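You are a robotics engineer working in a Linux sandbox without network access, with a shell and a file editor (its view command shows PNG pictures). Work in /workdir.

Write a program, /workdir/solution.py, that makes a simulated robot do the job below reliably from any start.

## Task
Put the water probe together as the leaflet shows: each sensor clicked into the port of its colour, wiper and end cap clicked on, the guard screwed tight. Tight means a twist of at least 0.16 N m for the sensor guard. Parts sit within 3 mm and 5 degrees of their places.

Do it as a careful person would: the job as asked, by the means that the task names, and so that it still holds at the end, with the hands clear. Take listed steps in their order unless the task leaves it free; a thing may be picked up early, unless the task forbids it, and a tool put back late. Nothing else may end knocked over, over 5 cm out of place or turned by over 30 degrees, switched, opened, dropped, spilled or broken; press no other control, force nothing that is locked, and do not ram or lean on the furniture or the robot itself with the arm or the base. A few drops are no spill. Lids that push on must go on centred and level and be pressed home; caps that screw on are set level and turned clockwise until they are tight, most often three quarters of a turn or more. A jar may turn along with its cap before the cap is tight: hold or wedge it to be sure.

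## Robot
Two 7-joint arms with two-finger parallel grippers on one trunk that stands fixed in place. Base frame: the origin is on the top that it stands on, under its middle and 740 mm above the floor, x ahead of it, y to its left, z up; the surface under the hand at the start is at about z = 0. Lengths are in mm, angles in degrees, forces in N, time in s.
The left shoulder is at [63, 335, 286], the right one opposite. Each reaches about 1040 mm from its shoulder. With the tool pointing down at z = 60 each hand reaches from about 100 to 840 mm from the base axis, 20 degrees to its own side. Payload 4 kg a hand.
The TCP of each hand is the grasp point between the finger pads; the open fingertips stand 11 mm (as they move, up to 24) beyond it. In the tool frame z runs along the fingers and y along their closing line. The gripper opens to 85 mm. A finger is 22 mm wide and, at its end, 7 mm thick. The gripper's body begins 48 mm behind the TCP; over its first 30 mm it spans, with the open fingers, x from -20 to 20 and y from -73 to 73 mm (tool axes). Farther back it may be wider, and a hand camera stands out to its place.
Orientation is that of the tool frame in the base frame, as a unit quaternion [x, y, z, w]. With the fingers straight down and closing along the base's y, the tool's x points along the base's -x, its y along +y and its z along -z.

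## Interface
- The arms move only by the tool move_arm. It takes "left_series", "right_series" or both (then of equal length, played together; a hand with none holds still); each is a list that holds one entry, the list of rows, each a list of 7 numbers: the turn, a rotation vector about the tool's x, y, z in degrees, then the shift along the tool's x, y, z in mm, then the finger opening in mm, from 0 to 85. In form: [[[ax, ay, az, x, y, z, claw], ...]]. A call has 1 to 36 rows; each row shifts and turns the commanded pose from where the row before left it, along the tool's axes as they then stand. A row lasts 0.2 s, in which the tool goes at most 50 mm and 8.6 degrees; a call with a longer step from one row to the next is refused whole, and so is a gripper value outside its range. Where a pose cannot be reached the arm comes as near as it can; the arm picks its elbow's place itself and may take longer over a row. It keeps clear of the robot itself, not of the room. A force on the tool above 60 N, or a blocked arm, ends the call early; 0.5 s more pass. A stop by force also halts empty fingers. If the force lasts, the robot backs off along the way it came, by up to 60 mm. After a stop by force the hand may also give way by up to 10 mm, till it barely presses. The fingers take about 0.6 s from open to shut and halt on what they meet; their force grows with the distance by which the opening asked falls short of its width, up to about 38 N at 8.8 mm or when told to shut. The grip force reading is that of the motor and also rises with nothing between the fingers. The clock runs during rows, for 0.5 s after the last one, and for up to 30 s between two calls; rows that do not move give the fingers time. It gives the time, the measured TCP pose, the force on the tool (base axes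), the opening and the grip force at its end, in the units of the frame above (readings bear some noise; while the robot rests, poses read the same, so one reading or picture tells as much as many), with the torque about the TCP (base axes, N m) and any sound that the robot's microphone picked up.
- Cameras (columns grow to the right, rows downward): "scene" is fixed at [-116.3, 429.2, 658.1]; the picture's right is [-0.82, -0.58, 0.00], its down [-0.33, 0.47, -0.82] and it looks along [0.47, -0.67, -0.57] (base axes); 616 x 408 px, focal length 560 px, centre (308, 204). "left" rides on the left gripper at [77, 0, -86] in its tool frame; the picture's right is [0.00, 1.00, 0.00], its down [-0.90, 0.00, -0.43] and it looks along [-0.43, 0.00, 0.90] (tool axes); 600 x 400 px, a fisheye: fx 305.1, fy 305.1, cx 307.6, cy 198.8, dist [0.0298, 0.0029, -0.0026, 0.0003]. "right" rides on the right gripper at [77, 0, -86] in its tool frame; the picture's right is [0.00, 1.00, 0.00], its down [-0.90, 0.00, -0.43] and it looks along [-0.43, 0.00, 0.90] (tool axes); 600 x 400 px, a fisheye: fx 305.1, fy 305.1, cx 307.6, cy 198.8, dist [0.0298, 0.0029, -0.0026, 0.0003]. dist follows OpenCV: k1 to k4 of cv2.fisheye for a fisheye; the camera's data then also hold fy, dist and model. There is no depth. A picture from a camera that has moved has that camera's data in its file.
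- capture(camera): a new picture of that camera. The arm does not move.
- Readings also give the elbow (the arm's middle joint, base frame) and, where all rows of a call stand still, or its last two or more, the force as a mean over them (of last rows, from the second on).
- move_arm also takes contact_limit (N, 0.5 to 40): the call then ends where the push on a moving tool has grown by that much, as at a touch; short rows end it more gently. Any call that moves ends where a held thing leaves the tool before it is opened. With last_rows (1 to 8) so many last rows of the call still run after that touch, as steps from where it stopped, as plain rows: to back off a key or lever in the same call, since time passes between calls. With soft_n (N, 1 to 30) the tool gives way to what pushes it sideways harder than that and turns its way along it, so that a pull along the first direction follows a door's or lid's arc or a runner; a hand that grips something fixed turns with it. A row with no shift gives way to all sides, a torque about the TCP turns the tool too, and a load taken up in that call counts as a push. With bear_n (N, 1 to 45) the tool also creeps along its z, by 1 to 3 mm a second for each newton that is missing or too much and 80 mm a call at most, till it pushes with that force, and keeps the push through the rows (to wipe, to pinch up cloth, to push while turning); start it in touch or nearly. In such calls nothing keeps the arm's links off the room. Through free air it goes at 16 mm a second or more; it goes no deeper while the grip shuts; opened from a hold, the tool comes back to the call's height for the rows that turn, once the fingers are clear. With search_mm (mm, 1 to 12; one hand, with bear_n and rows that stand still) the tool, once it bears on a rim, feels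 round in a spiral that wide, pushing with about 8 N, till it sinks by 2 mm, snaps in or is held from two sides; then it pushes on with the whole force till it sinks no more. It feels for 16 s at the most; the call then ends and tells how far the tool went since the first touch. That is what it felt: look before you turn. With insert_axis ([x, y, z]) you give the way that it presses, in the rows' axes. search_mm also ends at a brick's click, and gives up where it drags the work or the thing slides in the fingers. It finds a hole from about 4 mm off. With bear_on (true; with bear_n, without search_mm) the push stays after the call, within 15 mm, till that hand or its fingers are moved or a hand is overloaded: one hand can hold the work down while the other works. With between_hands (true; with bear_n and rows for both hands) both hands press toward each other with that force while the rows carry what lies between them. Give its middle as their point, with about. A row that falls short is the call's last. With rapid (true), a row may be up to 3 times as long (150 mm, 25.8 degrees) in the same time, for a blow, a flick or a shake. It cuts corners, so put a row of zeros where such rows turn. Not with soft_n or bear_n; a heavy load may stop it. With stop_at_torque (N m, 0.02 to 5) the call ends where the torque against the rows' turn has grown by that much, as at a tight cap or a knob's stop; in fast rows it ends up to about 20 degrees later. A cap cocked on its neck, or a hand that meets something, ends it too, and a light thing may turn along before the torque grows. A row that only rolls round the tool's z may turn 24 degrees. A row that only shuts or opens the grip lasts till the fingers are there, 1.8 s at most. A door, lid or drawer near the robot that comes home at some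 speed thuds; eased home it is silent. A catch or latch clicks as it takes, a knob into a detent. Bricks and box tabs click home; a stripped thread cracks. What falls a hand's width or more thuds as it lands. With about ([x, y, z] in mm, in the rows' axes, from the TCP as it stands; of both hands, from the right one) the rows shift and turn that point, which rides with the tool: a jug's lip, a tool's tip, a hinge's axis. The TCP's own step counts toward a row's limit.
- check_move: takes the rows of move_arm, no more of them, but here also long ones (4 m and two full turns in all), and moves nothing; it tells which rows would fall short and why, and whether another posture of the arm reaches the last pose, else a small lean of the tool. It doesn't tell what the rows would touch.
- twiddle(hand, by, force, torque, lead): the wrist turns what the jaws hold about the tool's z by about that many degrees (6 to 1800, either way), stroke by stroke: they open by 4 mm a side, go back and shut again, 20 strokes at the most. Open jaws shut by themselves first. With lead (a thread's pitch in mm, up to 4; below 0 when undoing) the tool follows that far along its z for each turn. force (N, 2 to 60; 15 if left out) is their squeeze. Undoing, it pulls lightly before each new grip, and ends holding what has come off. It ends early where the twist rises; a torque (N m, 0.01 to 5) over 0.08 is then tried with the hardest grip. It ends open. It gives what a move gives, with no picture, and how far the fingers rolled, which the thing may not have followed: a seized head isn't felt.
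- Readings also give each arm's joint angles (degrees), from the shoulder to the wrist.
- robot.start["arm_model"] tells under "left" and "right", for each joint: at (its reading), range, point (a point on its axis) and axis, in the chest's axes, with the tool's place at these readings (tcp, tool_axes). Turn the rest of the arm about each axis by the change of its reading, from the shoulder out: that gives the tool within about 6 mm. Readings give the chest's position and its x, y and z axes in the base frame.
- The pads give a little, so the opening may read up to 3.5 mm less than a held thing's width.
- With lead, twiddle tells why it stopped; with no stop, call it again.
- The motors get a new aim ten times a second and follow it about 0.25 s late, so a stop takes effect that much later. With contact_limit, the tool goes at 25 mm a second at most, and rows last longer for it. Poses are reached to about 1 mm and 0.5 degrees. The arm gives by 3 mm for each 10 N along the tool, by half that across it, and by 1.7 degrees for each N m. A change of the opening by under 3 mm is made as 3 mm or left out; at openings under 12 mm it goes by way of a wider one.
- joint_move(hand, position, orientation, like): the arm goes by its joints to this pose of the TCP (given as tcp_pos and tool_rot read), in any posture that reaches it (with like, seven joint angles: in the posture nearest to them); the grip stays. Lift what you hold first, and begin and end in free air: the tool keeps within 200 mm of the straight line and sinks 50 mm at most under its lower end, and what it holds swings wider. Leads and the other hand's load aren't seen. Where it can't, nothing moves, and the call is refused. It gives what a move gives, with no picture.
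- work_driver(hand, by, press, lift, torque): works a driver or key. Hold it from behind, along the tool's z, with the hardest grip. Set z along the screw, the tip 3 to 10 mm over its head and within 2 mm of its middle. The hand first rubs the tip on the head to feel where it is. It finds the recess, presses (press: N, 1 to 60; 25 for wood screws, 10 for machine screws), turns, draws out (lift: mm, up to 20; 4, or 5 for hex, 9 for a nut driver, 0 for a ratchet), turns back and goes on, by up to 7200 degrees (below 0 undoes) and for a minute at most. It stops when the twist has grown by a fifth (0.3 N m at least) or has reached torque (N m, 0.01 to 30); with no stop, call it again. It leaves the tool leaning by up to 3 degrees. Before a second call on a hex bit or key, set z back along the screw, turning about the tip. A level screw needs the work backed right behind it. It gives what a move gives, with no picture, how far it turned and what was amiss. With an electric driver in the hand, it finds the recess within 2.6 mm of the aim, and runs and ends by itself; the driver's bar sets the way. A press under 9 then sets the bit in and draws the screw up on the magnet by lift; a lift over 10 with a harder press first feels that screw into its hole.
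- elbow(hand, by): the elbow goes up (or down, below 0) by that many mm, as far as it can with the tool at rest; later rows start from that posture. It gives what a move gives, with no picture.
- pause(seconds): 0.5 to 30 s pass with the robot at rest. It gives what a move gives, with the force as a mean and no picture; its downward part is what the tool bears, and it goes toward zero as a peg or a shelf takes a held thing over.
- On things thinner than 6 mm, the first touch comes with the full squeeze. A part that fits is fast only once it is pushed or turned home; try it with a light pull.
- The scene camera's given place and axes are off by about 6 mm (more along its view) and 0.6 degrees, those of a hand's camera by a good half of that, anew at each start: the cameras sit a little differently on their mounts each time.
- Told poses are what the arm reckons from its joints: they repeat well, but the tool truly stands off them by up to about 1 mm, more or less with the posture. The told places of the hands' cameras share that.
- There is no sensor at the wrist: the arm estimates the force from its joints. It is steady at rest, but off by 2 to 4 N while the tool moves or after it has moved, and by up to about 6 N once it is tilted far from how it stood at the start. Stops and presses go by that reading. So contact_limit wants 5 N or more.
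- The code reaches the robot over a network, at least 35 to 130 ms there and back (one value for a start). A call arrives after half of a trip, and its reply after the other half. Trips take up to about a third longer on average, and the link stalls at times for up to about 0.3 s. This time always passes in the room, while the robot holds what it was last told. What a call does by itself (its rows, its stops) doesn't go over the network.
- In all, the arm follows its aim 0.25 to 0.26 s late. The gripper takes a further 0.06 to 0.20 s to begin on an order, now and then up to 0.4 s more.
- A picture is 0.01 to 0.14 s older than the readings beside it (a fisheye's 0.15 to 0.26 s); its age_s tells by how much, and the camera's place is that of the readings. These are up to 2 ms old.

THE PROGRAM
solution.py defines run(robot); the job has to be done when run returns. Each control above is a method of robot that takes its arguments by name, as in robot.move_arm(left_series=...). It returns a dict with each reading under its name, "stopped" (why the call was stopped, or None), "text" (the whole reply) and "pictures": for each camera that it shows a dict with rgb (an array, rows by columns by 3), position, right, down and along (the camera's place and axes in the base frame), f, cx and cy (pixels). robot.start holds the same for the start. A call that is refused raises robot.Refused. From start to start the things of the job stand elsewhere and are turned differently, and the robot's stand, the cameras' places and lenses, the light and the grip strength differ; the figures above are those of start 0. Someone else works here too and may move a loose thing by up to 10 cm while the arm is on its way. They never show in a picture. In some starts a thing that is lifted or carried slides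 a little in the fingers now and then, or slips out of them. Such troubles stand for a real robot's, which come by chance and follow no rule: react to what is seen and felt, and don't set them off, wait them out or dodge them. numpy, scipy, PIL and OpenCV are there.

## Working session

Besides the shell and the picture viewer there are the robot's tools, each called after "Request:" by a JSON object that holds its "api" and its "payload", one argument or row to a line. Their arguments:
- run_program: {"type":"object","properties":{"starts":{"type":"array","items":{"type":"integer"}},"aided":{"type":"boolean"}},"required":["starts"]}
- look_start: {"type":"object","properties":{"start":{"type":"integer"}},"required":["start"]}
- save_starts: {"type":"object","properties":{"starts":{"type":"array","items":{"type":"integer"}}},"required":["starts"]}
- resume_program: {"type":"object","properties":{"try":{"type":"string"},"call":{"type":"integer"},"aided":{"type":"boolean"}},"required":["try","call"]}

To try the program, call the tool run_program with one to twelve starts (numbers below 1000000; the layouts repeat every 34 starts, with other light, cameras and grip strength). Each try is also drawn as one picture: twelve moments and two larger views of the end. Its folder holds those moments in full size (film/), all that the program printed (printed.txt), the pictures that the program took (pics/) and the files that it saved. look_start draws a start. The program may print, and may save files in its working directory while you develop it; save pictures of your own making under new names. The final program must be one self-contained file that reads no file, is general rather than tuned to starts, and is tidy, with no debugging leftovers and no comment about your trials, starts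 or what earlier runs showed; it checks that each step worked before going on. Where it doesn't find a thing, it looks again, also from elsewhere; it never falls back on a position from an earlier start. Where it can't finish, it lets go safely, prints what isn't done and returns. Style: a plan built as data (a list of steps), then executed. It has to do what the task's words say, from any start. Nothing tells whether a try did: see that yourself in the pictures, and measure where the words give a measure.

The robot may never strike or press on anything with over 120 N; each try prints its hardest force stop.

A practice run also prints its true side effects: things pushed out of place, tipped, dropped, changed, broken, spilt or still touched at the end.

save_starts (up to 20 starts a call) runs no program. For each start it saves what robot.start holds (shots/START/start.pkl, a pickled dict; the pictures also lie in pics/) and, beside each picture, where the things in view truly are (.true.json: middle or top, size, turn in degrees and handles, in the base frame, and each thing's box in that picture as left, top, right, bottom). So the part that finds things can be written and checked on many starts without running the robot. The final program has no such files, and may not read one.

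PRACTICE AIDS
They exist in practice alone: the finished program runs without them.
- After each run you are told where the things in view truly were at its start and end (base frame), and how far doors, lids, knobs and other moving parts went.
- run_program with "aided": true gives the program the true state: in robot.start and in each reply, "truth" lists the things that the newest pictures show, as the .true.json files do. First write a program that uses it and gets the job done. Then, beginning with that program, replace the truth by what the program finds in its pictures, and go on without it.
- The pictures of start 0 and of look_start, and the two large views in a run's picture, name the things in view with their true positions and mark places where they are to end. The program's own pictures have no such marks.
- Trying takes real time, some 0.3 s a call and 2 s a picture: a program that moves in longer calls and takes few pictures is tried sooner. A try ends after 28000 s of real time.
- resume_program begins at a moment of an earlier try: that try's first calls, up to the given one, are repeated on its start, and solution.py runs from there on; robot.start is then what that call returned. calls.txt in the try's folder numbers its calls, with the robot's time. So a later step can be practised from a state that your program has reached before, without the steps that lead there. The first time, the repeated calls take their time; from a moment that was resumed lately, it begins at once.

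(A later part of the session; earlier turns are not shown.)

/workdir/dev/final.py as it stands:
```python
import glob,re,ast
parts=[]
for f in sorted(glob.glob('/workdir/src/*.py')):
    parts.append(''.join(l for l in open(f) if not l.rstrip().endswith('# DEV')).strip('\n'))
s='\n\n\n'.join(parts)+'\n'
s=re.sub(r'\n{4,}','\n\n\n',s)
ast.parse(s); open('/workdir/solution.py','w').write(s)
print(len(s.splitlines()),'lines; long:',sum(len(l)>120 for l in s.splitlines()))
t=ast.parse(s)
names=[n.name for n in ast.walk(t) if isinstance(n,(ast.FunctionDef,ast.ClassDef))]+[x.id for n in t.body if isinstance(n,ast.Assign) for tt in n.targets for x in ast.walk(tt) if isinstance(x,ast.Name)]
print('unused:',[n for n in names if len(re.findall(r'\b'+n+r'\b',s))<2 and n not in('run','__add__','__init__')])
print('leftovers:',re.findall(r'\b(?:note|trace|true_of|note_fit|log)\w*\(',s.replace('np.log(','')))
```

Request:
{"api": "run_program", "payload": {
  "starts": [47,50,51,48,1,5,7,8,10,14],
  "aided": true
}}

```text
start 47: the program ran to its end; ended at 1568 s after 738 calls; force stops 0; side effects: none; picture: runs/046_start47/film.png
truly, at the start (base frame, mm): blue sensor middle [212.0, 280.0, 40.0], turned -90.0 degrees; red sensor middle [212.0, 190.0, 43.0], turned -90.0 degrees; yellow sensor middle [212.0, 235.0, 44.0], turned -90.0 degrees; green sensor middle [212.0, 325.0, 44.0], turned -90.0 degrees; wiper middle [303.0, 333.0, 16.0], turned 165.0 degrees; sensor guard middle [279.0, 230.0, 37.0], turned -97.0 degrees; end cap middle [347.0, 73.0, 17.0], turned -79.0 degrees; water probe leaflet middle [498.0, 146.0, 143.0], turned -90.0 degrees; probe body middle [272.0, 130.0, 46.0], turned -90.0 degrees; grey work board middle [287.0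, 130.0, 11.0], turned -90.0 degrees
truly, at the end (base frame, mm): blue sensor middle [285.0, 143.0, 101.0], turned -15.0 degrees; red sensor middle [285.0, 118.0, 104.0], turned -105.0 degrees; yellow sensor middle [260.0, 143.0, 105.0], turned -123.0 degrees; green sensor middle [260.0, 118.0, 105.0], turned 97.0 degrees; wiper middle [273.0, 131.0, 113.0], turned 62.0 degrees; sensor guard middle [273.0, 131.0, 118.0], turned 19.0 degrees; end cap middle [273.0, 131.0, 168.0], turned -52.0 degrees
Done: find the probe and its parts.
Done: click in the red and the blue sensor.
FORCED DROP yellow sensor [224. 208. 186.] TRUE [-31.0, 67.0, 6.0] tilt 90 yaw 55.0
Setback, trying to click in the green and the yellow sensor: the part is not in the fingers.
FORCED DROP yellow sensor [ 67. 120. 144.] TRUE [21.0, 132.0, 6.0] tilt 90 yaw 75.0
Setback, trying to click in the green and the yellow sensor: the part is not in the fingers.
Done: click in the green and the yellow sensor.
Done: click in the wiper.
Setback, trying to screw the guard tight: the part is not in the fingers.
Setback, trying to screw the guard tight: the right arm was stopped: stopped (right hand): the held thing left the tool; the commanded pose is now the measured one.
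Setback, trying to screw the guard tight: the part is not in the fingers.
Done: screw the guard tight.
Done: click on the end cap.
Done: take the hands clear.
The probe is put together.

start 50: the program ran to its end; ended at 1022 s after 479 calls; force stops 0; side effects: none; picture: runs/046_start50/film.png
truly, at the start (base frame, mm): blue sensor middle [212.0, 280.0, 40.0], turned -90.0 degrees; red sensor middle [212.0, 190.0, 43.0], turned -90.0 degrees; yellow sensor middle [212.0, 235.0, 44.0], turned -90.0 degrees; green sensor middle [212.0, 325.0, 44.0], turned -90.0 degrees; wiper middle [297.0, 75.0, 16.0], turned -121.0 degrees; sensor guard middle [184.0, -71.0, 37.0], turned 180.0 degrees; end cap middle [348.0, 224.0, 17.0], turned 110.0 degrees; water probe leaflet middle [496.0, 196.0, 143.0], turned -93.0 degrees; probe body middle [272.0, 130.0, 46.0], turned -90.0 degrees; grey work board middle [287.0, 130.0, 11.0], turned -90.0 degrees
truly, at the end (base frame, mm): blue sensor middle [285.0, 143.0, 101.0], turned -17.0 degrees; red sensor middle [285.0, 118.0, 104.0], turned -106.0 degrees; yellow sensor middle [260.0, 143.0, 105.0], turned -63.0 degrees; green sensor middle [260.0, 118.0, 105.0], turned 103.0 degrees; wiper middle [273.0, 130.0, 113.0], turned -64.0 degrees; sensor guard middle [273.0, 130.0, 118.0], turned 65.0 degrees; end cap middle [273.0, 130.0, 168.0], turned 51.0 degrees
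Done: find the probe and its parts.
Done: click in the red and the blue sensor.
FORCED DROP yellow sensor [256. 146. 219.] TRUE [260.0, 143.0, 106.0] tilt 0 yaw -61.0
Setback, trying to click in the green and the yellow sensor: the part is not in the fingers.
Done: click in the green and the yellow sensor.
Done: click in the wiper.
FORCED DROP guard [201. -26. 204.] TRUE [210.0, -20.0, 37.0] tilt 90 yaw -169.0
Setback, trying to screw the guard tight: the part is not in the fingers.
Setback, trying to screw the guard tight: the part is not in the fingers.
Done: screw the guard tight.
Done: click on the end cap.
Done: take the hands clear.
The probe is put together.

start 51: the program ran to its end; ended at 1434 s after 606 calls; force stops 0; side effects: none; picture: runs/046_start51/film.png
truly, at the start (base frame, mm): blue sensor middle [212.0, 380.0, 40.0], turned -90.0 degrees; red sensor middle [212.0, 290.0, 43.0], turned -90.0 degrees; yellow sensor middle [212.0, 335.0, 44.0], turned -90.0 degrees; green sensor middle [212.0, 425.0, 44.0], turned -90.0 degrees; wiper middle [295.0, 390.0, 16.0], turned 127.0 degrees; sensor guard middle [206.0, 48.0, 37.0], turned 180.0 degrees; end cap middle [323.0, 61.0, 17.0], turned 46.0 degrees; water probe leaflet middle [486.0, 222.0, 143.0], turned -87.0 degrees; probe body middle [272.0, 230.0, 46.0], turned -90.0 degrees; grey work board middle [287.0, 230.0, 11.0], turned -90.0 degrees
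truly, at the end (base frame, mm): red sensor middle [284.0, 218.0, 104.0], turned -105.0 degrees; green sensor middle [259.0, 218.0, 105.0], turned -121.0 degrees; wiper middle [272.0, 230.0, 113.0], turned -178.0 degrees; sensor guard middle [272.0, 230.0, 118.0], turned -139.0 degrees; end cap middle [272.0, 230.0, 168.0], turned 60.0 degrees
Done: find the probe and its parts.
Done: click in the red and the blue sensor.
FORCED DROP yellow sensor [255. 265. 204.] TRUE [234.0, 344.0, 14.0] tilt 90 yaw 10.0
Setback, trying to click in the green and the yellow sensor: the part is not in the fingers.
FORCED DROP wiper [327. 480.  89.] TRUE [276.0, 458.0, 12.0] tilt 92 yaw 44.0
Setback, trying to click in the green and the yellow sensor: the part is not in the fingers.
Setback, trying to click in the green and the yellow sensor: the yellow sensor is no longer where it was.
Done: click in the green and the yellow sensor.
Done: click in the wiper.
Done: screw the guard tight.
Done: click on the end cap.
Done: take the hands clear.
The probe is put together.

start 48: the program ran to its end; ended at 920 s after 402 calls; force stops 0; side effects: none; picture: runs/046_start48/film.png
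truly, at the start (base frame, mm): blue sensor middle [212.0, 180.0, 40.0], turned -90.0 degrees; red sensor middle [212.0, 90.0, 43.0], turned -90.0 degrees; yellow sensor middle [212.0, 135.0, 44.0], turned -90.0 degrees; green sensor middle [212.0, 225.0, 44.0], turned -90.0 degrees; wiper middle [298.0, 265.0, 13.0], turned 66.0 degrees; sensor guard middle [195.0, -148.0, 37.0], turned -180.0 degrees; end cap middle [360.0, 103.0, 17.0], turned 150.0 degrees; water probe leaflet middle [494.0, 30.0, 143.0], turned -90.0 degrees; probe body middle [272.0, 30.0, 46.0], turned -90.0 degrees; grey work board middle [287.0, 30.0, 11.0], turned -90.0 degrees
truly, at the end (base frame, mm): blue sensor middle [285.0, 43.0, 101.0], turned -89.0 degrees; red sensor middle [285.0, 18.0, 104.0], turned -105.0 degrees; yellow sensor middle [260.0, 43.0, 105.0], turned -57.0 degrees; green sensor middle [260.0, 18.0, 105.0], turned 164.0 degrees; wiper middle [387.0, -116.0, 12.0], turned -51.0 degrees; sensor guard middle [195.0, -148.0, 37.0], turned -180.0 degrees; end cap middle [360.0, 103.0, 17.0], turned 150.0 degrees; probe body middle [272.0, 30.0, 46.0], turned -90.0 degrees; water probe leaflet middle [494.0, 30.0, 144.0], turned -90.0 degrees; grey work board middle [287.0, 30.0, 11.0], turned -90.0 degrees
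Done: find the probe and its parts.
Done: click in the red and the blue sensor.
FORCED DROP yellow sensor [258.  46. 218.] TRUE [260.0, 43.0, 106.0] tilt 0 yaw -57.0
Setback, trying to click in the green and the yellow sensor: the part is not in the fingers.
Done: click in the green and the yellow sensor.
FORCED DROP wiper [395.  46. 243.] TRUE [387.0, -116.0, 12.0] tilt 92 yaw -51.0
Setback, trying to click in the wiper: the part is not in the fingers.
Setback, trying to click in the wiper: the wiper is shut in.
Setback, trying to click in the wiper: the wiper is shut in.
Setback, trying to click in the wiper: the wiper is shut in.
Setback, trying to click in the wiper: the wiper is shut in.
Setback, trying to click in the wiper: the wiper is shut in.
Setback, trying to click in the wiper: the wiper is shut in.
Setback, trying to click in the wiper: the wiper is shut in.
Not done: click in the wiper; screw the guard tight; click on the end cap; take the hands clear.

start 1: the program ran to its end; ended at 1023 s after 491 calls; force stops 0; side effects: none; picture: runs/046_start1/film.png
truly, at the start (base frame, mm): blue sensor middle [212.0, 380.0, 40.0], turned -90.0 degrees; red sensor middle [212.0, 290.0, 43.0], turned -90.0 degrees; yellow sensor middle [212.0, 335.0, 44.0], turned -90.0 degrees; green sensor middle [212.0, 425.0, 44.0], turned -90.0 degrees; wiper middle [302.0, 352.0, 16.0], turned 93.0 degrees; sensor guard middle [215.0, -1.0, 37.0], turned -90.0 degrees; end cap middle [343.0, 101.0, 17.0], turned 135.0 degrees; water probe leaflet middle [493.0, 222.0, 143.0], turned -93.0 degrees; probe body middle [272.0, 230.0, 46.0], turned -90.0 degrees; grey work board middle [287.0, 230.0, 11.0], turned -90.0 degrees
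truly, at the end (base frame, mm): blue sensor middle [286.0, 241.0, 101.0], turned -11.0 degrees; red sensor middle [285.0, 216.0, 104.0], turned 122.0 degrees; yellow sensor middle [261.0, 242.0, 105.0], turned -156.0 degrees; green sensor middle [260.0, 217.0, 105.0], turned -122.0 degrees; wiper middle [273.0, 229.0, 113.0], turned 76.0 degrees; sensor guard middle [273.0, 229.0, 118.0], turned 42.0 degrees; end cap middle [273.0, 229.0, 168.0], turned 100.0 degrees
Done: find the probe and its parts.
FORCED DROP red sensor [285. 216. 214.] TRUE [388.0, 216.0, 14.0] tilt 90 yaw -90.0
Setback, trying to click in the red and the blue sensor: the part is not in the fingers.
Done: click in the red and the blue sensor.
FORCED DROP yellow sensor [219. 324. 145.] TRUE [218.0, 324.0, 56.0] tilt 0 yaw -94.0
Setback, trying to click in the green and the yellow sensor: the part is not in the fingers.
Done: click in the green and the yellow sensor.
Done: click in the wiper.
Done: screw the guard tight.
Done: click on the end cap.
Done: take the hands clear.
The probe is put together.

start 5: the program ran to its end; ended at 1084 s after 536 calls; force stops 0; side effects: none; picture: runs/046_start5/film.png
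truly, at the start (base frame, mm): blue sensor middle [212.0, 380.0, 40.0], turned -90.0 degrees; red sensor middle [212.0, 290.0, 43.0], turned -90.0 degrees; yellow sensor middle [212.0, 335.0, 44.0], turned -90.0 degrees; green sensor middle [212.0, 425.0, 44.0], turned -90.0 degrees; wiper middle [305.0, 291.0, 16.0], turned 102.0 degrees; sensor guard middle [212.0, 88.0, 37.0], turned 121.0 degrees; end cap middle [358.0, 61.0, 17.0], turned 125.0 degrees; water probe leaflet middle [500.0, 180.0, 143.0], turned -92.0 degrees; probe body middle [272.0, 230.0, 46.0], turned -90.0 degrees; grey work board middle [287.0, 230.0, 11.0], turned -90.0 degrees
truly, at the end (base frame, mm): blue sensor middle [285.0, 243.0, 101.0], turned 14.0 degrees; red sensor middle [284.0, 218.0, 104.0], turned -92.0 degrees; yellow sensor middle [260.0, 244.0, 105.0], turned -138.0 degrees; green sensor middle [259.0, 219.0, 105.0], turned -124.0 degrees; wiper middle [272.0, 231.0, 113.0], turned 42.0 degrees; sensor guard middle [272.0, 231.0, 118.0], turned 19.0 degrees; end cap middle [272.0, 231.0, 168.0], turned 79.0 degrees
Done: find the probe and its parts.
FORCED DROP blue sensor [242. 326. 187.] TRUE [236.0, 323.0, 38.0] tilt 1 yaw -60.0
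Setback, trying to click in the red and the blue sensor: the part is not in the fingers.
Done: click in the red and the blue sensor.
Done: click in the green and the yellow sensor.
Done: click in the wiper.
FORCED DROP guard [272. 169. 267.] TRUE [269.0, 103.0, 37.0] tilt 90 yaw 179.0
Setback, trying to screw the guard tight: the part is not in the fingers.
Done: screw the guard tight.
Done: click on the end cap.
Done: take the hands clear.
The probe is put together.

start 7: the program ran to its end; ended at 1015 s after 479 calls; force stops 0; side effects: none; picture: runs/046_start7/film.png
truly, at the start (base frame, mm): blue sensor middle [212.0, 280.0, 40.0], turned -90.0 degrees; red sensor middle [212.0, 190.0, 43.0], turned -90.0 degrees; yellow sensor middle [212.0, 235.0, 44.0], turned -90.0 degrees; green sensor middle [212.0, 325.0, 44.0], turned -90.0 degrees; wiper middle [321.0, 219.0, 16.0], turned -17.0 degrees; sensor guard middle [241.0, 21.0, 37.0], turned -146.0 degrees; end cap middle [357.0, 78.0, 17.0], turned -147.0 degrees; water probe leaflet middle [493.0, 170.0, 143.0], turned -89.0 degrees; probe body middle [272.0, 130.0, 46.0], turned -90.0 degrees; grey work board middle [287.0, 130.0, 11.0], turned -90.0 degrees
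truly, at the end (base frame, mm): blue sensor middle [283.0, 142.0, 101.0], turned -113.0 degrees; red sensor middle [280.0, 117.0, 104.0], turned -55.0 degrees; yellow sensor middle [258.0, 145.0, 105.0], turned 128.0 degrees; green sensor middle [255.0, 121.0, 105.0], turned 98.0 degrees; wiper middle [269.0, 131.0, 113.0], turned 81.0 degrees; sensor guard middle [269.0, 131.0, 118.0], turned -121.0 degrees; end cap middle [269.0, 131.0, 168.0], turned -177.0 degrees
Done: find the probe and its parts.
FORCED DROP red sensor [249. 154. 180.] TRUE [257.0, 269.0, 14.0] tilt 90 yaw -84.0
Setback, trying to click in the red and the blue sensor: the part is not in the fingers.
Done: click in the red and the blue sensor.
Done: click in the green and the yellow sensor.
Done: click in the wiper.
Done: screw the guard tight.
FORCED DROP end cap [338.  98. 210.] TRUE [342.0, 93.0, 17.0] tilt 0 yaw 172.0
Setback, trying to click on the end cap: the part is not in the fingers.
Done: click on the end cap.
Done: take the hands clear.
The probe is put together.

start 8: the program ran to its end; ended at 1293 s after 417 calls; force stops 0; side effects: none; picture: runs/046_start8/film.png
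truly, at the start (base frame, mm): blue sensor middle [212.0, 380.0, 40.0], turned -90.0 degrees; red sensor middle [212.0, 290.0, 43.0], turned -90.0 degrees; yellow sensor middle [212.0, 335.0, 44.0], turned -90.0 degrees; green sensor middle [212.0, 425.0, 44.0], turned -90.0 degrees; wiper middle [275.0, 302.0, 16.0], turned -159.0 degrees; sensor guard middle [254.0, 151.0, 37.0], turned -120.0 degrees; end cap middle [363.0, 101.0, 17.0], turned 5.0 degrees; water probe leaflet middle [494.0, 218.0, 143.0], turned -90.0 degrees; probe body middle [272.0, 230.0, 46.0], turned -90.0 degrees; grey work board middle [287.0, 230.0, 11.0], turned -90.0 degrees
truly, at the end (base frame, mm): blue sensor middle [212.0, 380.0, 40.0], turned -90.0 degrees; red sensor middle [131.0, 339.0, 6.0], turned 142.0 degrees; yellow sensor middle [212.0, 335.0, 44.0], turned -90.0 degrees; green sensor middle [212.0, 425.0, 44.0], turned -90.0 degrees; wiper middle [275.0, 302.0, 16.0], turned -160.0 degrees; sensor guard middle [254.0, 151.0, 37.0], turned -120.0 degrees; end cap middle [363.0, 101.0, 17.0], turned 5.0 degrees; probe body middle [272.0, 230.0, 46.0], turned -90.0 degrees; grey work board middle [287.0, 230.0, 11.0], turned -90.0 degrees; water probe leaflet middle [494.0, 218.0, 143.0], turned -90.0 degrees
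Done: find the probe and its parts.
FORCED DROP red sensor [278. 224. 206.] TRUE [123.0, 351.0, 6.0] tilt 90 yaw 158.0
Setback, trying to click in the red and the blue sensor: the part is not in the fingers.
Setback, trying to click in the red and the blue sensor: something is in the way to the red sensor.
Setback, trying to click in the red and the blue sensor: there is no way to grip the red sensor.
Setback, trying to click in the red and the blue sensor: there is no way to grip the red sensor.
Setback, trying to click in the red and the blue sensor: the red sensor is shut in.
Setback, trying to click in the red and the blue sensor: the red sensor is shut in.
Setback, trying to click in the red and the blue sensor: the red sensor is shut in.
Setback, trying to click in the red and the blue sensor: the red sensor is shut in.
Not done: click in the red and the blue sensor; click in the green and the yellow sensor; click in the wiper; screw the guard tight; click on the end cap; take the hands clear.

start 10: the program ran to its end; ended at 1066 s after 511 calls; force stops 0; side effects: none; picture: runs/046_start10/film.png
truly, at the start (base frame, mm): blue sensor middle [212.0, -20.0, 40.0], turned -90.0 degrees; red sensor middle [212.0, -110.0, 43.0], turned -90.0 degrees; yellow sensor middle [212.0, -65.0, 44.0], turned -90.0 degrees; green sensor middle [212.0, 25.0, 44.0], turned -90.0 degrees; wiper middle [307.0, 75.0, 12.0], turned -13.0 degrees; sensor guard middle [260.0, -425.0, 35.0], turned -90.0 degrees; end cap middle [324.0, -258.0, 17.0], turned -81.0 degrees; water probe leaflet middle [498.0, -165.0, 143.0], turned -92.0 degrees; probe body middle [272.0, -170.0, 46.0], turned -90.0 degrees
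truly, at the end (base frame, mm): blue sensor middle [294.0, -156.0, 101.0], turned -93.0 degrees; red sensor middle [292.0, -181.0, 104.0], turned -80.0 degrees; green sensor middle [267.0, -179.0, 105.0], turned -105.0 degrees; wiper middle [280.0, -167.0, 113.0], turned 50.0 degrees; sensor guard middle [280.0, -167.0, 118.0], turned 20.0 degrees; end cap middle [280.0, -167.0, 168.0], turned -87.0 degrees
Done: find the probe and its parts.
Done: click in the red and the blue sensor.
FORCED DROP green sensor [221. -23. 145.] TRUE [286.0, -25.0, 14.0] tilt 90 yaw -93.0
Setback, trying to click in the green and the yellow sensor: the part is not in the fingers.
FORCED DROP yellow sensor [ 224. -108.  158.] TRUE [291.0, -109.0, 14.0] tilt 90 yaw -88.0
Setback, trying to click in the green and the yellow sensor: the part is not in the fingers.
Done: click in the green and the yellow sensor.
Done: click in the wiper.
Done: screw the guard tight.
Done: click on the end cap.
Done: take the hands clear.
The probe is put together.

start 14: the program ran to its end; ended at 993 s after 483 calls; force stops 0; side effects: none; picture: runs/046_start14/film.png
truly, at the start (base frame, mm): blue sensor middle [212.0, 180.0, 40.0], turned -90.0 degrees; red sensor middle [212.0, 90.0, 43.0], turned -90.0 degrees; yellow sensor middle [212.0, 135.0, 44.0], turned -90.0 degrees; green sensor middle [212.0, 225.0, 44.0], turned -90.0 degrees; wiper middle [298.0, 265.0, 13.0], turned 66.0 degrees; sensor guard middle [195.0, -148.0, 37.0], turned -180.0 degrees; end cap middle [360.0, 103.0, 17.0], turned 150.0 degrees; water probe leaflet middle [494.0, 30.0, 143.0], turned -90.0 degrees; probe body middle [272.0, 30.0, 46.0], turned -90.0 degrees; grey work board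 middle [287.0, 30.0, 11.0], turned -90.0 degrees
truly, at the end (base frame, mm): red sensor middle [285.0, 17.0, 104.0], turned -105.0 degrees; yellow sensor middle [260.0, 42.0, 105.0], turned 173.0 degrees; green sensor middle [260.0, 17.0, 105.0], turned -163.0 degrees; wiper middle [272.0, 30.0, 113.0], turned -65.0 degrees; sensor guard middle [272.0, 30.0, 118.0], turned -70.0 degrees; end cap middle [272.0, 30.0, 168.0], turned 165.0 degrees
Done: find the probe and its parts.
Done: click in the red and the blue sensor.
FORCED DROP yellow sensor [218. 114. 139.] TRUE [216.0, 110.0, 56.0] tilt 0 yaw -81.0
Setback, trying to click in the green and the yellow sensor: the part is not in the fingers.
Done: click in the green and the yellow sensor.
FORCED DROP wiper [253.  71. 214.] TRUE [88.0, 35.0, 8.0] tilt 84 yaw -44.0
Setback, trying to click in the wiper: the part is not in the fingers.
Setback, trying to click in the wiper: the part is not in the fingers.
Done: click in the wiper.
Done: screw the guard tight.
Done: click on the end cap.
Done: take the hands clear.
The probe is put together.
```

```bash
cd /workdir; python dev/final.py; echo == 8; grep -n "^>> push\|^>> grip \|moving\|SETB\|REFUS" runs/046_start8/log.txt | cut -c1-190 | head -60; grep "rest red" runs/046_start8/log.txt | awk '{split($6,a,"="); if (a[2]>0.44) print}' | cut -c1-110 | awk 'NR%2==0' | head -24; echo == 48; grep "rest wiper" runs/046_start48/log.txt | tail -2 | cut -c1-150
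```

```text
2010 lines; long: 0
unused: []
leftovers: []
== 8
88:>> grip cost 47.17 [cpu 44]
95:>> grip cost 33.51 [cpu 47]
96:>> grip left 50 25.8 lean 24.0 -0.41 [ 4.  0. 14.] [cpu 47]
119:>> SETBACK the part is not in the fingers [cpu 48]
174:>> grip cost 40.82 [cpu 75]
188:>> grip cost inf [cpu 81]
189:>> grip cost inf [cpu 85]
190:>> grip cost inf [cpu 91]
199:>> push left [-0.4 -0.  -0.3] [ 0.1 -0.7 -0.7] [ -6.8 -16.7   0. ] TRUE [123.0, 351.0, 6.0] tilt 90 yaw 158.0 [cpu 91]
202:>> pushed [118.  339.4   5.9] TRUE [122.0, 349.0, 6.0] tilt 90 yaw 158.0 [cpu 91]
216:>> grip cost inf [cpu 96]
217:>> grip cost inf [cpu 101]
218:>> grip cost inf [cpu 107]
219:>> grip cost inf [cpu 111]
220:>> grip cost inf [cpu 115]
221:>> grip cost inf [cpu 120]
231:>> SETBACK something is in the way to the red sensor [cpu 121]
285:>> grip cost 59.87 [cpu 150]
295:>> grip cost inf [cpu 154]
296:>> grip cost inf [cpu 158]
297:>> grip cost inf [cpu 164]
298:>> grip cost inf [cpu 169]
299:>> grip cost inf [cpu 174]
300:>> grip cost inf [cpu 179]
311:>> push left [-0.   0.5  0.2] [ 0.1 -0.7 -0.7] [-20.8 -52.    0. ] TRUE [122.0, 349.0, 6.0] tilt 90 yaw 158.0 [cpu 180]
314:>> pushed [103.2 303.3   5.9] TRUE [112.0, 315.0, 6.0] tilt 90 yaw 158.0 [cpu 180]
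328:>> grip cost inf [cpu 185]
329:>> grip cost inf [cpu 189]
330:>> grip cost inf [cpu 196]
331:>> grip cost inf [cpu 200]
332:>> grip cost inf [cpu 203]
336:>> push right [-0.2 -0.3 -0.2] [-0.4  0.6 -0.7] [ 6.7 16.7  0. ] TRUE [112.0, 315.0, 6.0] tilt 90 yaw 158.0 [cpu 203]
339:>> pushed [115.3 326.3   5.9] TRUE [112.0, 319.0, 6.0] tilt 90 yaw 160.0 [cpu 203]
349:>> grip cost inf [cpu 209]
350:>> grip cost inf [cpu 214]
351:>> grip cost inf [cpu 221]
352:>> grip cost inf [cpu 226]
353:>> grip cost inf [cpu 231]
360:>> push right [-1.1  0.1 -0.4] [-0.5  0.2 -0.8] [ -6.3 -16.8   0. ] TRUE [112.0, 319.0, 6.0] tilt 90 yaw 160.0 [cpu 231]
363:>> pushed [107.2 307.8   5.9] TRUE [108.0, 308.0, 6.0] tilt 90 yaw 159.0 [cpu 231]
376:>> grip cost inf [cpu 237]
377:>> grip cost inf [cpu 243]
378:>> grip cost inf [cpu 250]
379:>> grip cost inf [cpu 255]
384:>> push right [-0.  -0.1 -0.6] [-0.1  0.7 -0.7] [11.2 28.9  0. ] TRUE [108.0, 308.0, 6.0] tilt 90 yaw 159.0 [cpu 255]
387:>> pushed [115.9 330.7   6. ] TRUE [112.0, 318.0, 6.0] tilt 90 yaw 160.0 [cpu 255]
398:>> grip cost inf [cpu 260]
399:>> grip cost inf [cpu 263]
400:>> grip cost inf [cpu 268]
401:>> grip cost inf [cpu 272]
402:>> grip cost inf [cpu 276]
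414:>> push left [-0.4  0.3 -0. ] [ 0.1 -0.7 -0.7] [ -6.4 -16.8   0. ] TRUE [112.0, 318.0, 6.0] tilt 90 yaw 160.0 [cpu 277]
417:>> pushed [106.5 305.8   5.9] TRUE [111.0, 318.0, 6.0] tilt 90 yaw 160.0 [cpu 277]
418:>> SETBACK there is no way to grip the red sensor [cpu 277]
480:>> grip cost 57.8 [cpu 310]
490:>> grip cost inf [cpu 314]
491:>> grip cost inf [cpu 318]
492:>> grip cost inf [cpu 324]
493:>> grip cost inf [cpu 328]
494:>> grip cost inf [cpu 332]
>> fit29 rest red sensor s=0.61 c[212.3 290.2  43.1] tilt 0.1 head 75.0 foot moved [ 0.9 -0.2  0.1] err [0.3 0
>> fit32 rest red sensor s=0.72 c[211.8 289.5  43. ] tilt 0.0 head -76.1 foot moved [-0.  -0.1  0. ] err [-0.2
>> fit62 rest red sensor s=0.60 c[120.4 351.4   6. ] tilt 90.1 head -112.7 foot moved [-0.6  0.3  0. ] err [-2
>> fit70 rest red sensor s=0.63 c[122.6 350.5   5.9] tilt 90.1 head -112.3 foot moved [ 0.1 -0.  -0. ] err [-0
>> fit72 rest red sensor s=0.63 c[122.2 347.7   5.9] tilt 89.9 head -111.8 foot moved [ 0.   0.2 -0. ] err [ 0
>> fit103 rest red sensor s=0.64 c[118.6 349.2   5.9] tilt 90.0 head -112.0 foot moved [-0.4  0.2  0. ] err [-
>> fit112 rest red sensor s=0.67 c[121.7 349.7   5.9] tilt 90.1 head -111.8 foot moved [-0.1 -0.   0. ] err [-
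>> fit114 rest red sensor s=0.63 c[110.8 315.1   5.9] tilt 89.9 head -111.9 foot moved [-0.1  0.3  0. ] err [-
>> fit116 rest red sensor s=0.62 c[111.5 319.    5.9] tilt 90.1 head -110.6 foot moved [-0.1 -0.   0. ] err [-
>> fit118 rest red sensor s=0.56 c[106.9 307.4   6. ] tilt 90.3 head -111.2 foot moved [ 0. -0. -0.] err [-1.1
>> fit120 rest red sensor s=0.54 c[110.8 317.1   6. ] tilt 90.1 head -110.9 foot moved [-0.2  0.   0. ] err [-
>> fit160 rest red sensor s=0.58 c[109.  318.2   5.9] tilt 90.1 head -111.7 foot moved [-0.4  0.1  0. ] err [-
>> fit168 rest red sensor s=0.62 c[110.4 316.9   6. ] tilt 89.7 head -110.6 foot moved [ 0. -0. -0.] err [-0.6
>> fit170 rest red sensor s=0.60 c[110.4 318.    6. ] tilt 90.2 head -110.8 foot moved [-0.1  0.1  0. ] err [-
>> fit172 rest red sensor s=0.58 c[109.7 318.7   5.9] tilt 90.0 head -110.5 foot moved [-0.2  0.3  0. ] err [-
>> fit177 rest red sensor s=0.64 c[116.9 320.9   5.9] tilt 90.0 head -127.6 foot moved [-0.1  0.1  0. ] err [-
>> fit185 rest red sensor s=0.66 c[118.1 320.2   6. ] tilt 89.8 head -127.6 foot moved [ 0.1 -0.1 -0. ] err [ 
>> fit187 rest red sensor s=0.54 c[132.2 339.6   6. ] tilt 90.1 head -127.7 foot moved [-0.1  0.2  0. ] err [-
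>> fit217 rest red sensor s=0.59 c[128.9 339.2   6. ] tilt 90.3 head -128.9 foot moved [-0.7  0.3  0. ] err [-
>> fit225 rest red sensor s=0.67 c[130.5 339.4   5.9] tilt 89.9 head -128.5 foot moved [-0.2  0.3  0. ] err [-
>> fit255 rest red sensor s=0.56 c[129.3 338.9   6. ] tilt 90.2 head -128.7 foot moved [-0.3 -0.   0. ] err [-
>> fit263 rest red sensor s=0.65 c[131.2 339.3   6. ] tilt 89.9 head -128.6 foot moved [-0.1  0.2  0. ] err [ 
>> fit293 rest red sensor s=0.59 c[129.5 338.1   5.9] tilt 90.1 head -128.9 foot moved [-0.3  0.   0. ] err [-
>> fit301 rest red sensor s=0.59 c[131.1 338.4   5.9] tilt 89.9 head -128.7 foot moved [-0.   0.1  0. ] err [ 
== 48
>> fit276 rest wiper s=0.46 c[ 387.7 -115.7    9.8] tilt 90.0 head 47.4 foot moved [-0.9  0.5 -3.6] err [ 0.7  0.3 -2.2] T92/-51 v[102, 103]
>> fit277 rest wiper s=0.43 c[ 387.8 -116.3   12.2] tilt 91.6 head 47.8 foot moved [ 0.4 -0.8 -0. ] err [ 0.8 -0.3  0.2] T92/-51 v[102, 103]
```

```bash
cd /workdir && for r in 47 50; do echo == $r; awk '/STEP screw/{f=1} f' runs/046_start$r/log.txt | grep -B9 "SETBACK" | cut -c1-200 | head -44; done; echo == 14;  awk '/STEP click in the wiper/{f=1} f' runs/046_start14/log.txt | grep -B9 "SETBACK" | cut -c1-200 | tail -12
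```

```text
== 47
  #413 888s r joint  p[197.8 219.3  89.1] z[0.65, 0.14, -0.75] F[-0.3  3.6  3.1] w82.4 g0.0 q[  95   48   -3   93 -120  -53   33] dq 3  
  view 98 (call 414)
>> fit181 rest guard s=0.68 c[279.9 228.2  37.2] tilt 90.2 head 178.5 foot moved [-0.7  0.  -0. ] err [-0.1  0.2  0.2] T90/-91 v[98]
  #415 890s r move_ {'contact_limit': 6} p[219.3 224.1  65.5] z[0.65, 0.14, -0.75] F[-0.7  2.1  4.3] w82.4 g0.1 q[  94   51   -2   93 -118  -50   32]   
  view 99 (call 416)
>> fit182 rest guard s=0.59 c[279.9 228.   37.1] tilt 90.2 head 178.5 foot moved [ 0.1 -0.1 -0. ] err [-0.1  0.   0.1] T90/-91 v[99]
  #417 892s r move_ {'contact_limit': 6} p[233.1 226.8  48. ] z[0.65, 0.15, -0.75] F[-0.9  2.7  3.1] w82.4 g0.0 q[  93   53   -1   93 -116  -48   30]   
  #418 894s r move_  p[232.6 227.4  48.6] z[0.65, 0.15, -0.75] F[-1.   3.1  4.4] w57.6 g36.7 q[  92   53   -1   93 -116  -48   31]   
  #419 895s r move_  p[233.1 226.6  90.1] z[0.64, 0.15, -0.75] F[-0.5  2.8  2.3] w2.4 g0.0 q[  92   48   -2   93 -119  -50   36]  stopped in row 4 (right hand): the held thing left the tool; the comma
>> SETBACK the part is not in the fingers [cpu 209]
--
  view 108 (call 449)
>> fit201 rest guard s=0.53 c[278.2 238.3  37. ] tilt 90.0 head 179.5 foot moved [ 0.5 -0.3 -0.1] err [ 0.2  0.3 -0. ] T90/90 v[108]
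  #450 956s r move_ {'contact_limit': 6} p[227.4 225.6  65.7] z[0.5, 0.35, -0.79] F[-0.6  2.9  4.1] w82.4 g0.1 q[  96   45   11  107 -104  -23   14]   
  view 109 (call 451)
>> fit202 rest guard s=0.52 c[278.  238.6  37.1] tilt 90.1 head 179.3 foot moved [-0.2  0.2  0.2] err [0.  0.6 0.1] T90/90 v[109]
  #452 957s r move_ {'contact_limit': 6} p[237.5 233.6  49.4] z[0.51, 0.34, -0.79] F[-3.   2.6  2.7] w82.4 g0.0 q[  95   48   12  105 -102  -22   11]   
  #453 959s r move_  p[237.2 234.   49.9] z[0.51, 0.35, -0.79] F[-1.9  3.   3. ] w57.6 g36.5 q[  96   48   13  105 -101  -22    9]   
  #454 961s r move_  p[237.4 234.4  95.4] z[0.51, 0.35, -0.79] F[-1.   4.2  2.8] w57.6 g36.6 q[  92   42    7  104 -109  -27   21]   
  #455 963s r joint  p[229.3 214.  135.5] z[0.17, 0.54, -0.83] F[0.2 2.6 5.3] w0.0 g14.8 q[  68   31   -8  114 -102   -4    3] dq 3 stopped (right hand): the held thing left the tool; the commanded po
>> SETBACK the right arm was stopped: stopped (right hand): the held thing left the tool; the commanded pose is now the measured one [cpu 221]
--
  #556 1180s r joint  p[259.2 272.4 156.5] z[-0.0, -0.01, -1.0] F[-1.2  0.2  1.4] w82.4 g0.1 q[68 53 -9 52  7 76 34] dq 1  
  view 136 (call 557)
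>> fit266 rest guard s=0.50 c[260.7 271.4  56. ] tilt 0.1 head -86.6 foot moved [ 0.6 -0.6 -0. ] err [ 1.7  0.4 -0. ] T0/56 v[136]
  #558 1182s r move_ {'contact_limit': 6} p[261.1 271.6 124.3] z[0.0, 0.0, -1.0] F[-0.3  1.3  0.8] w82.4 g0.1 q[68 54 -9 56  8 71 34]   
  view 137 (call 559)
>> fit267 rest guard s=0.50 c[259.7 271.7  56. ] tilt 0.1 head -114.7 foot moved [-1.   0.4 -0. ] err [ 0.7  0.7 -0. ] T0/56 v[137]
  #560 1184s r move_ {'contact_limit': 6} p[259.9 272.  102.2] z[0.0, 0.0, -1.0] F[0.4 1.5 1.4] w82.4 g0.1 q[68 55 -9 57  8 68 34]   
  #561 1186s r move_  p[259.6 272.1 102.2] z[0.01, 0.01, -1.0] F[-0.6  2.4  2.8] w57.2 g36.8 q[68 55 -9 58  8 67 34]   
  #562 1187s r move_  p[260.  271.6 148. ] z[0.01, 0.01, -1.0] F[-0.6  1.9  1.7] w38.8 g2.5 q[68 52 -9 55  8 73 34]  stopped in row 4 (right hand): the held thing left the tool; the commanded pose is 
>> SETBACK the part is not in the fingers [cpu 247]
== 50
  #280 566s l move_  p[154.9 -87.7  81.9] z[-0.62, -0.16, -0.77] F[ 1.6 -0.3 -1.1] w58.1 g32.5 q[ 56  45   6 102 134 -63 -32]   
  #281 570s l joint  p[178.5 -42.  198.6] z[-0.03, -0.66, -0.75] F[ 0.5 -3.3  0. ] w58.1 g32.3 q[ 52   7  -1 142  83 -25 -25] dq 1  
>> REFUSED 3 [ 74.5   3.1  -5.  139.1  70.6  15.  -62. ] [cpu 108]
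  #282 572s l joint  p[193.1 -38.6 192.8] z[0.15, -0.56, -0.81] F[ 0.3 -0.6 -0.6] w58.1 g32.8 q[ 59   5  -7 141  74  -5 -40] dq 4  
  #283 573s l joint  p[201.3 -26.6 204.8] z[0.33, -0.47, -0.82] F[ 0.3 -1.5  0.6] w58.1 g32.6 q[ 73   3  -6 139  71  15 -62] dq 1  
  #284 575s l move_  p[201.4 -25.7 204. ] z[0.33, -0.47, -0.82] F[ 0.7 -1.7  1.3] w66.9 g0.1 q[ 73   3  -6 139  71  15 -62]   {'heard': 'thud'}
  #285 577s l move_  p[201.4 -25.7 204. ] z[0.33, -0.47, -0.82] F[ 0.6 -1.6  1.3] w66.9 g0.1 q[ 73   3  -6 139  71  15 -62]   
  #286 578s l move_  p[201.4 -25.7 204. ] z[0.33, -0.47, -0.82] F[ 0.7 -1.6  1.4] w0.0 g26.7 q[ 73   3  -6 139  71  15 -62]   
>> FORCED DROP guard [201.4 -25.7 204. ] TRUE [210.0, -20.0, 37.0] tilt 90 yaw -169.0 [cpu 108]
>> SETBACK the part is not in the fingers [cpu 108]
--
  #320 653s l joint  p[213.4  35.2 102. ] z[-0.16, -0.21, -0.96] F[ 0.7 -1.1  1. ] w82.5 g0.0 q[ 13  30 -46 128  15  26  10] dq 2  
  view 72 (call 321)
>> fit138 rest guard s=0.56 c[210.3 -19.8  37. ] tilt 90.0 head 101.5 foot moved [ 0.4  0.  -0. ] err [0.3 0.2 0. ] T90/-169 v[72]
  #322 655s l move_ {'contact_limit': 6} p[207.3  27.5  70.2] z[-0.17, -0.2, -0.96] F[-0.5 -0.8  0.8] w82.5 g0.1 q[ 20  34 -40 130  18  20   6]   
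  view 73 (call 323)
>> fit139 rest guard s=0.52 c[210.2 -20.1  37.1] tilt 89.9 head 101.5 foot moved [-0.  -0.3  0. ] err [ 0.2 -0.1  0.1] T90/-169 v[73]
  #324 657s l move_ {'contact_limit': 6} p[204.5  22.6  49.1] z[-0.17, -0.21, -0.96] F[ 0.7 -1.5  0.8] w82.5 g0.1 q[ 25  37 -35 130  20  15   5]   
  #325 659s l move_  p[204.6  22.7  49.3] z[-0.17, -0.21, -0.96] F[ 0.6 -1.5  0.7] w58.1 g33.1 q[ 25  37 -35 130  20  15   5]   
  #326 661s l move_  p[204.4  22.2  93.9] z[-0.16, -0.21, -0.96] F[ 0.4  0.1 -1.9] w0.0 g22.1 q[ 18  31 -45 128  17  24   5]  stopped in row 4 (left hand): the held thing left the tool; the commanded 
>> SETBACK the part is not in the fingers [cpu 124]
== 14
>> SETBACK the part is not in the fingers [cpu 91]
--
  #265 497s r joint  p[151.9  60.5  77.6] z[-0.39, -0.15, -0.91] F[ 0.7  1.  -1. ] w36.0 g0.1 q[ 83  45  31  98 142 -69 -12] dq 1  
  view 68 (call 266)
>> fit123 rest wiper s=0.51 c[86.7 35.8  7.7] tilt 84.5 head 21.5 foot moved [-0.7  0.8 -0. ] err [-1.3  0.8 -0.3] T84/-44 v[68]
  #267 499s r move_ {'contact_limit': 6} p[139.   56.   47.5] z[-0.39, -0.15, -0.91] F[-0.6 -1.6 -1. ] w36.0 g0.0 q[ 84  47  29 101 140 -65 -11]   
  view 69 (call 268)
>> fit124 rest wiper s=0.48 c[87.2 35.4  7.8] tilt 84.5 head 21.7 foot moved [ 0.5 -0.6  0. ] err [-0.8  0.4 -0.2] T84/-44 v[69]
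  #269 501s r move_ {'contact_limit': 6} p[130.7  51.9  27.3] z[-0.38, -0.16, -0.91] F[-1.9 -0.3  0.4] w36.0 g0.1 q[ 84  49  28 103 138 -62 -10]   
  #270 502s r move_  p[131.1  52.5  28.3] z[-0.38, -0.16, -0.91] F[-1.5  0.2  1.6] w21.6 g34.0 q[ 84  49  28 102 138 -62 -10]   
  #271 504s r move_  p[131.   52.2  72.5] z[-0.38, -0.15, -0.91] F[ 0.1 -0.4  0.1] w0.0 g27.4 q[ 85  44  30 102 142 -66 -13]  stopped in row 4 (right hand): the held thing left the tool; the commanded
>> SETBACK the part is not in the fingers [cpu 109]
```

```bash
cd /workdir && python dev/final.py; wc -l solution.py; ls runs | tail -5
```

```text
2010 lines; long: 0
unused: []
leftovers: []
2010 solution.py
046_start5
046_start50
046_start51
046_start7
046_start8
```

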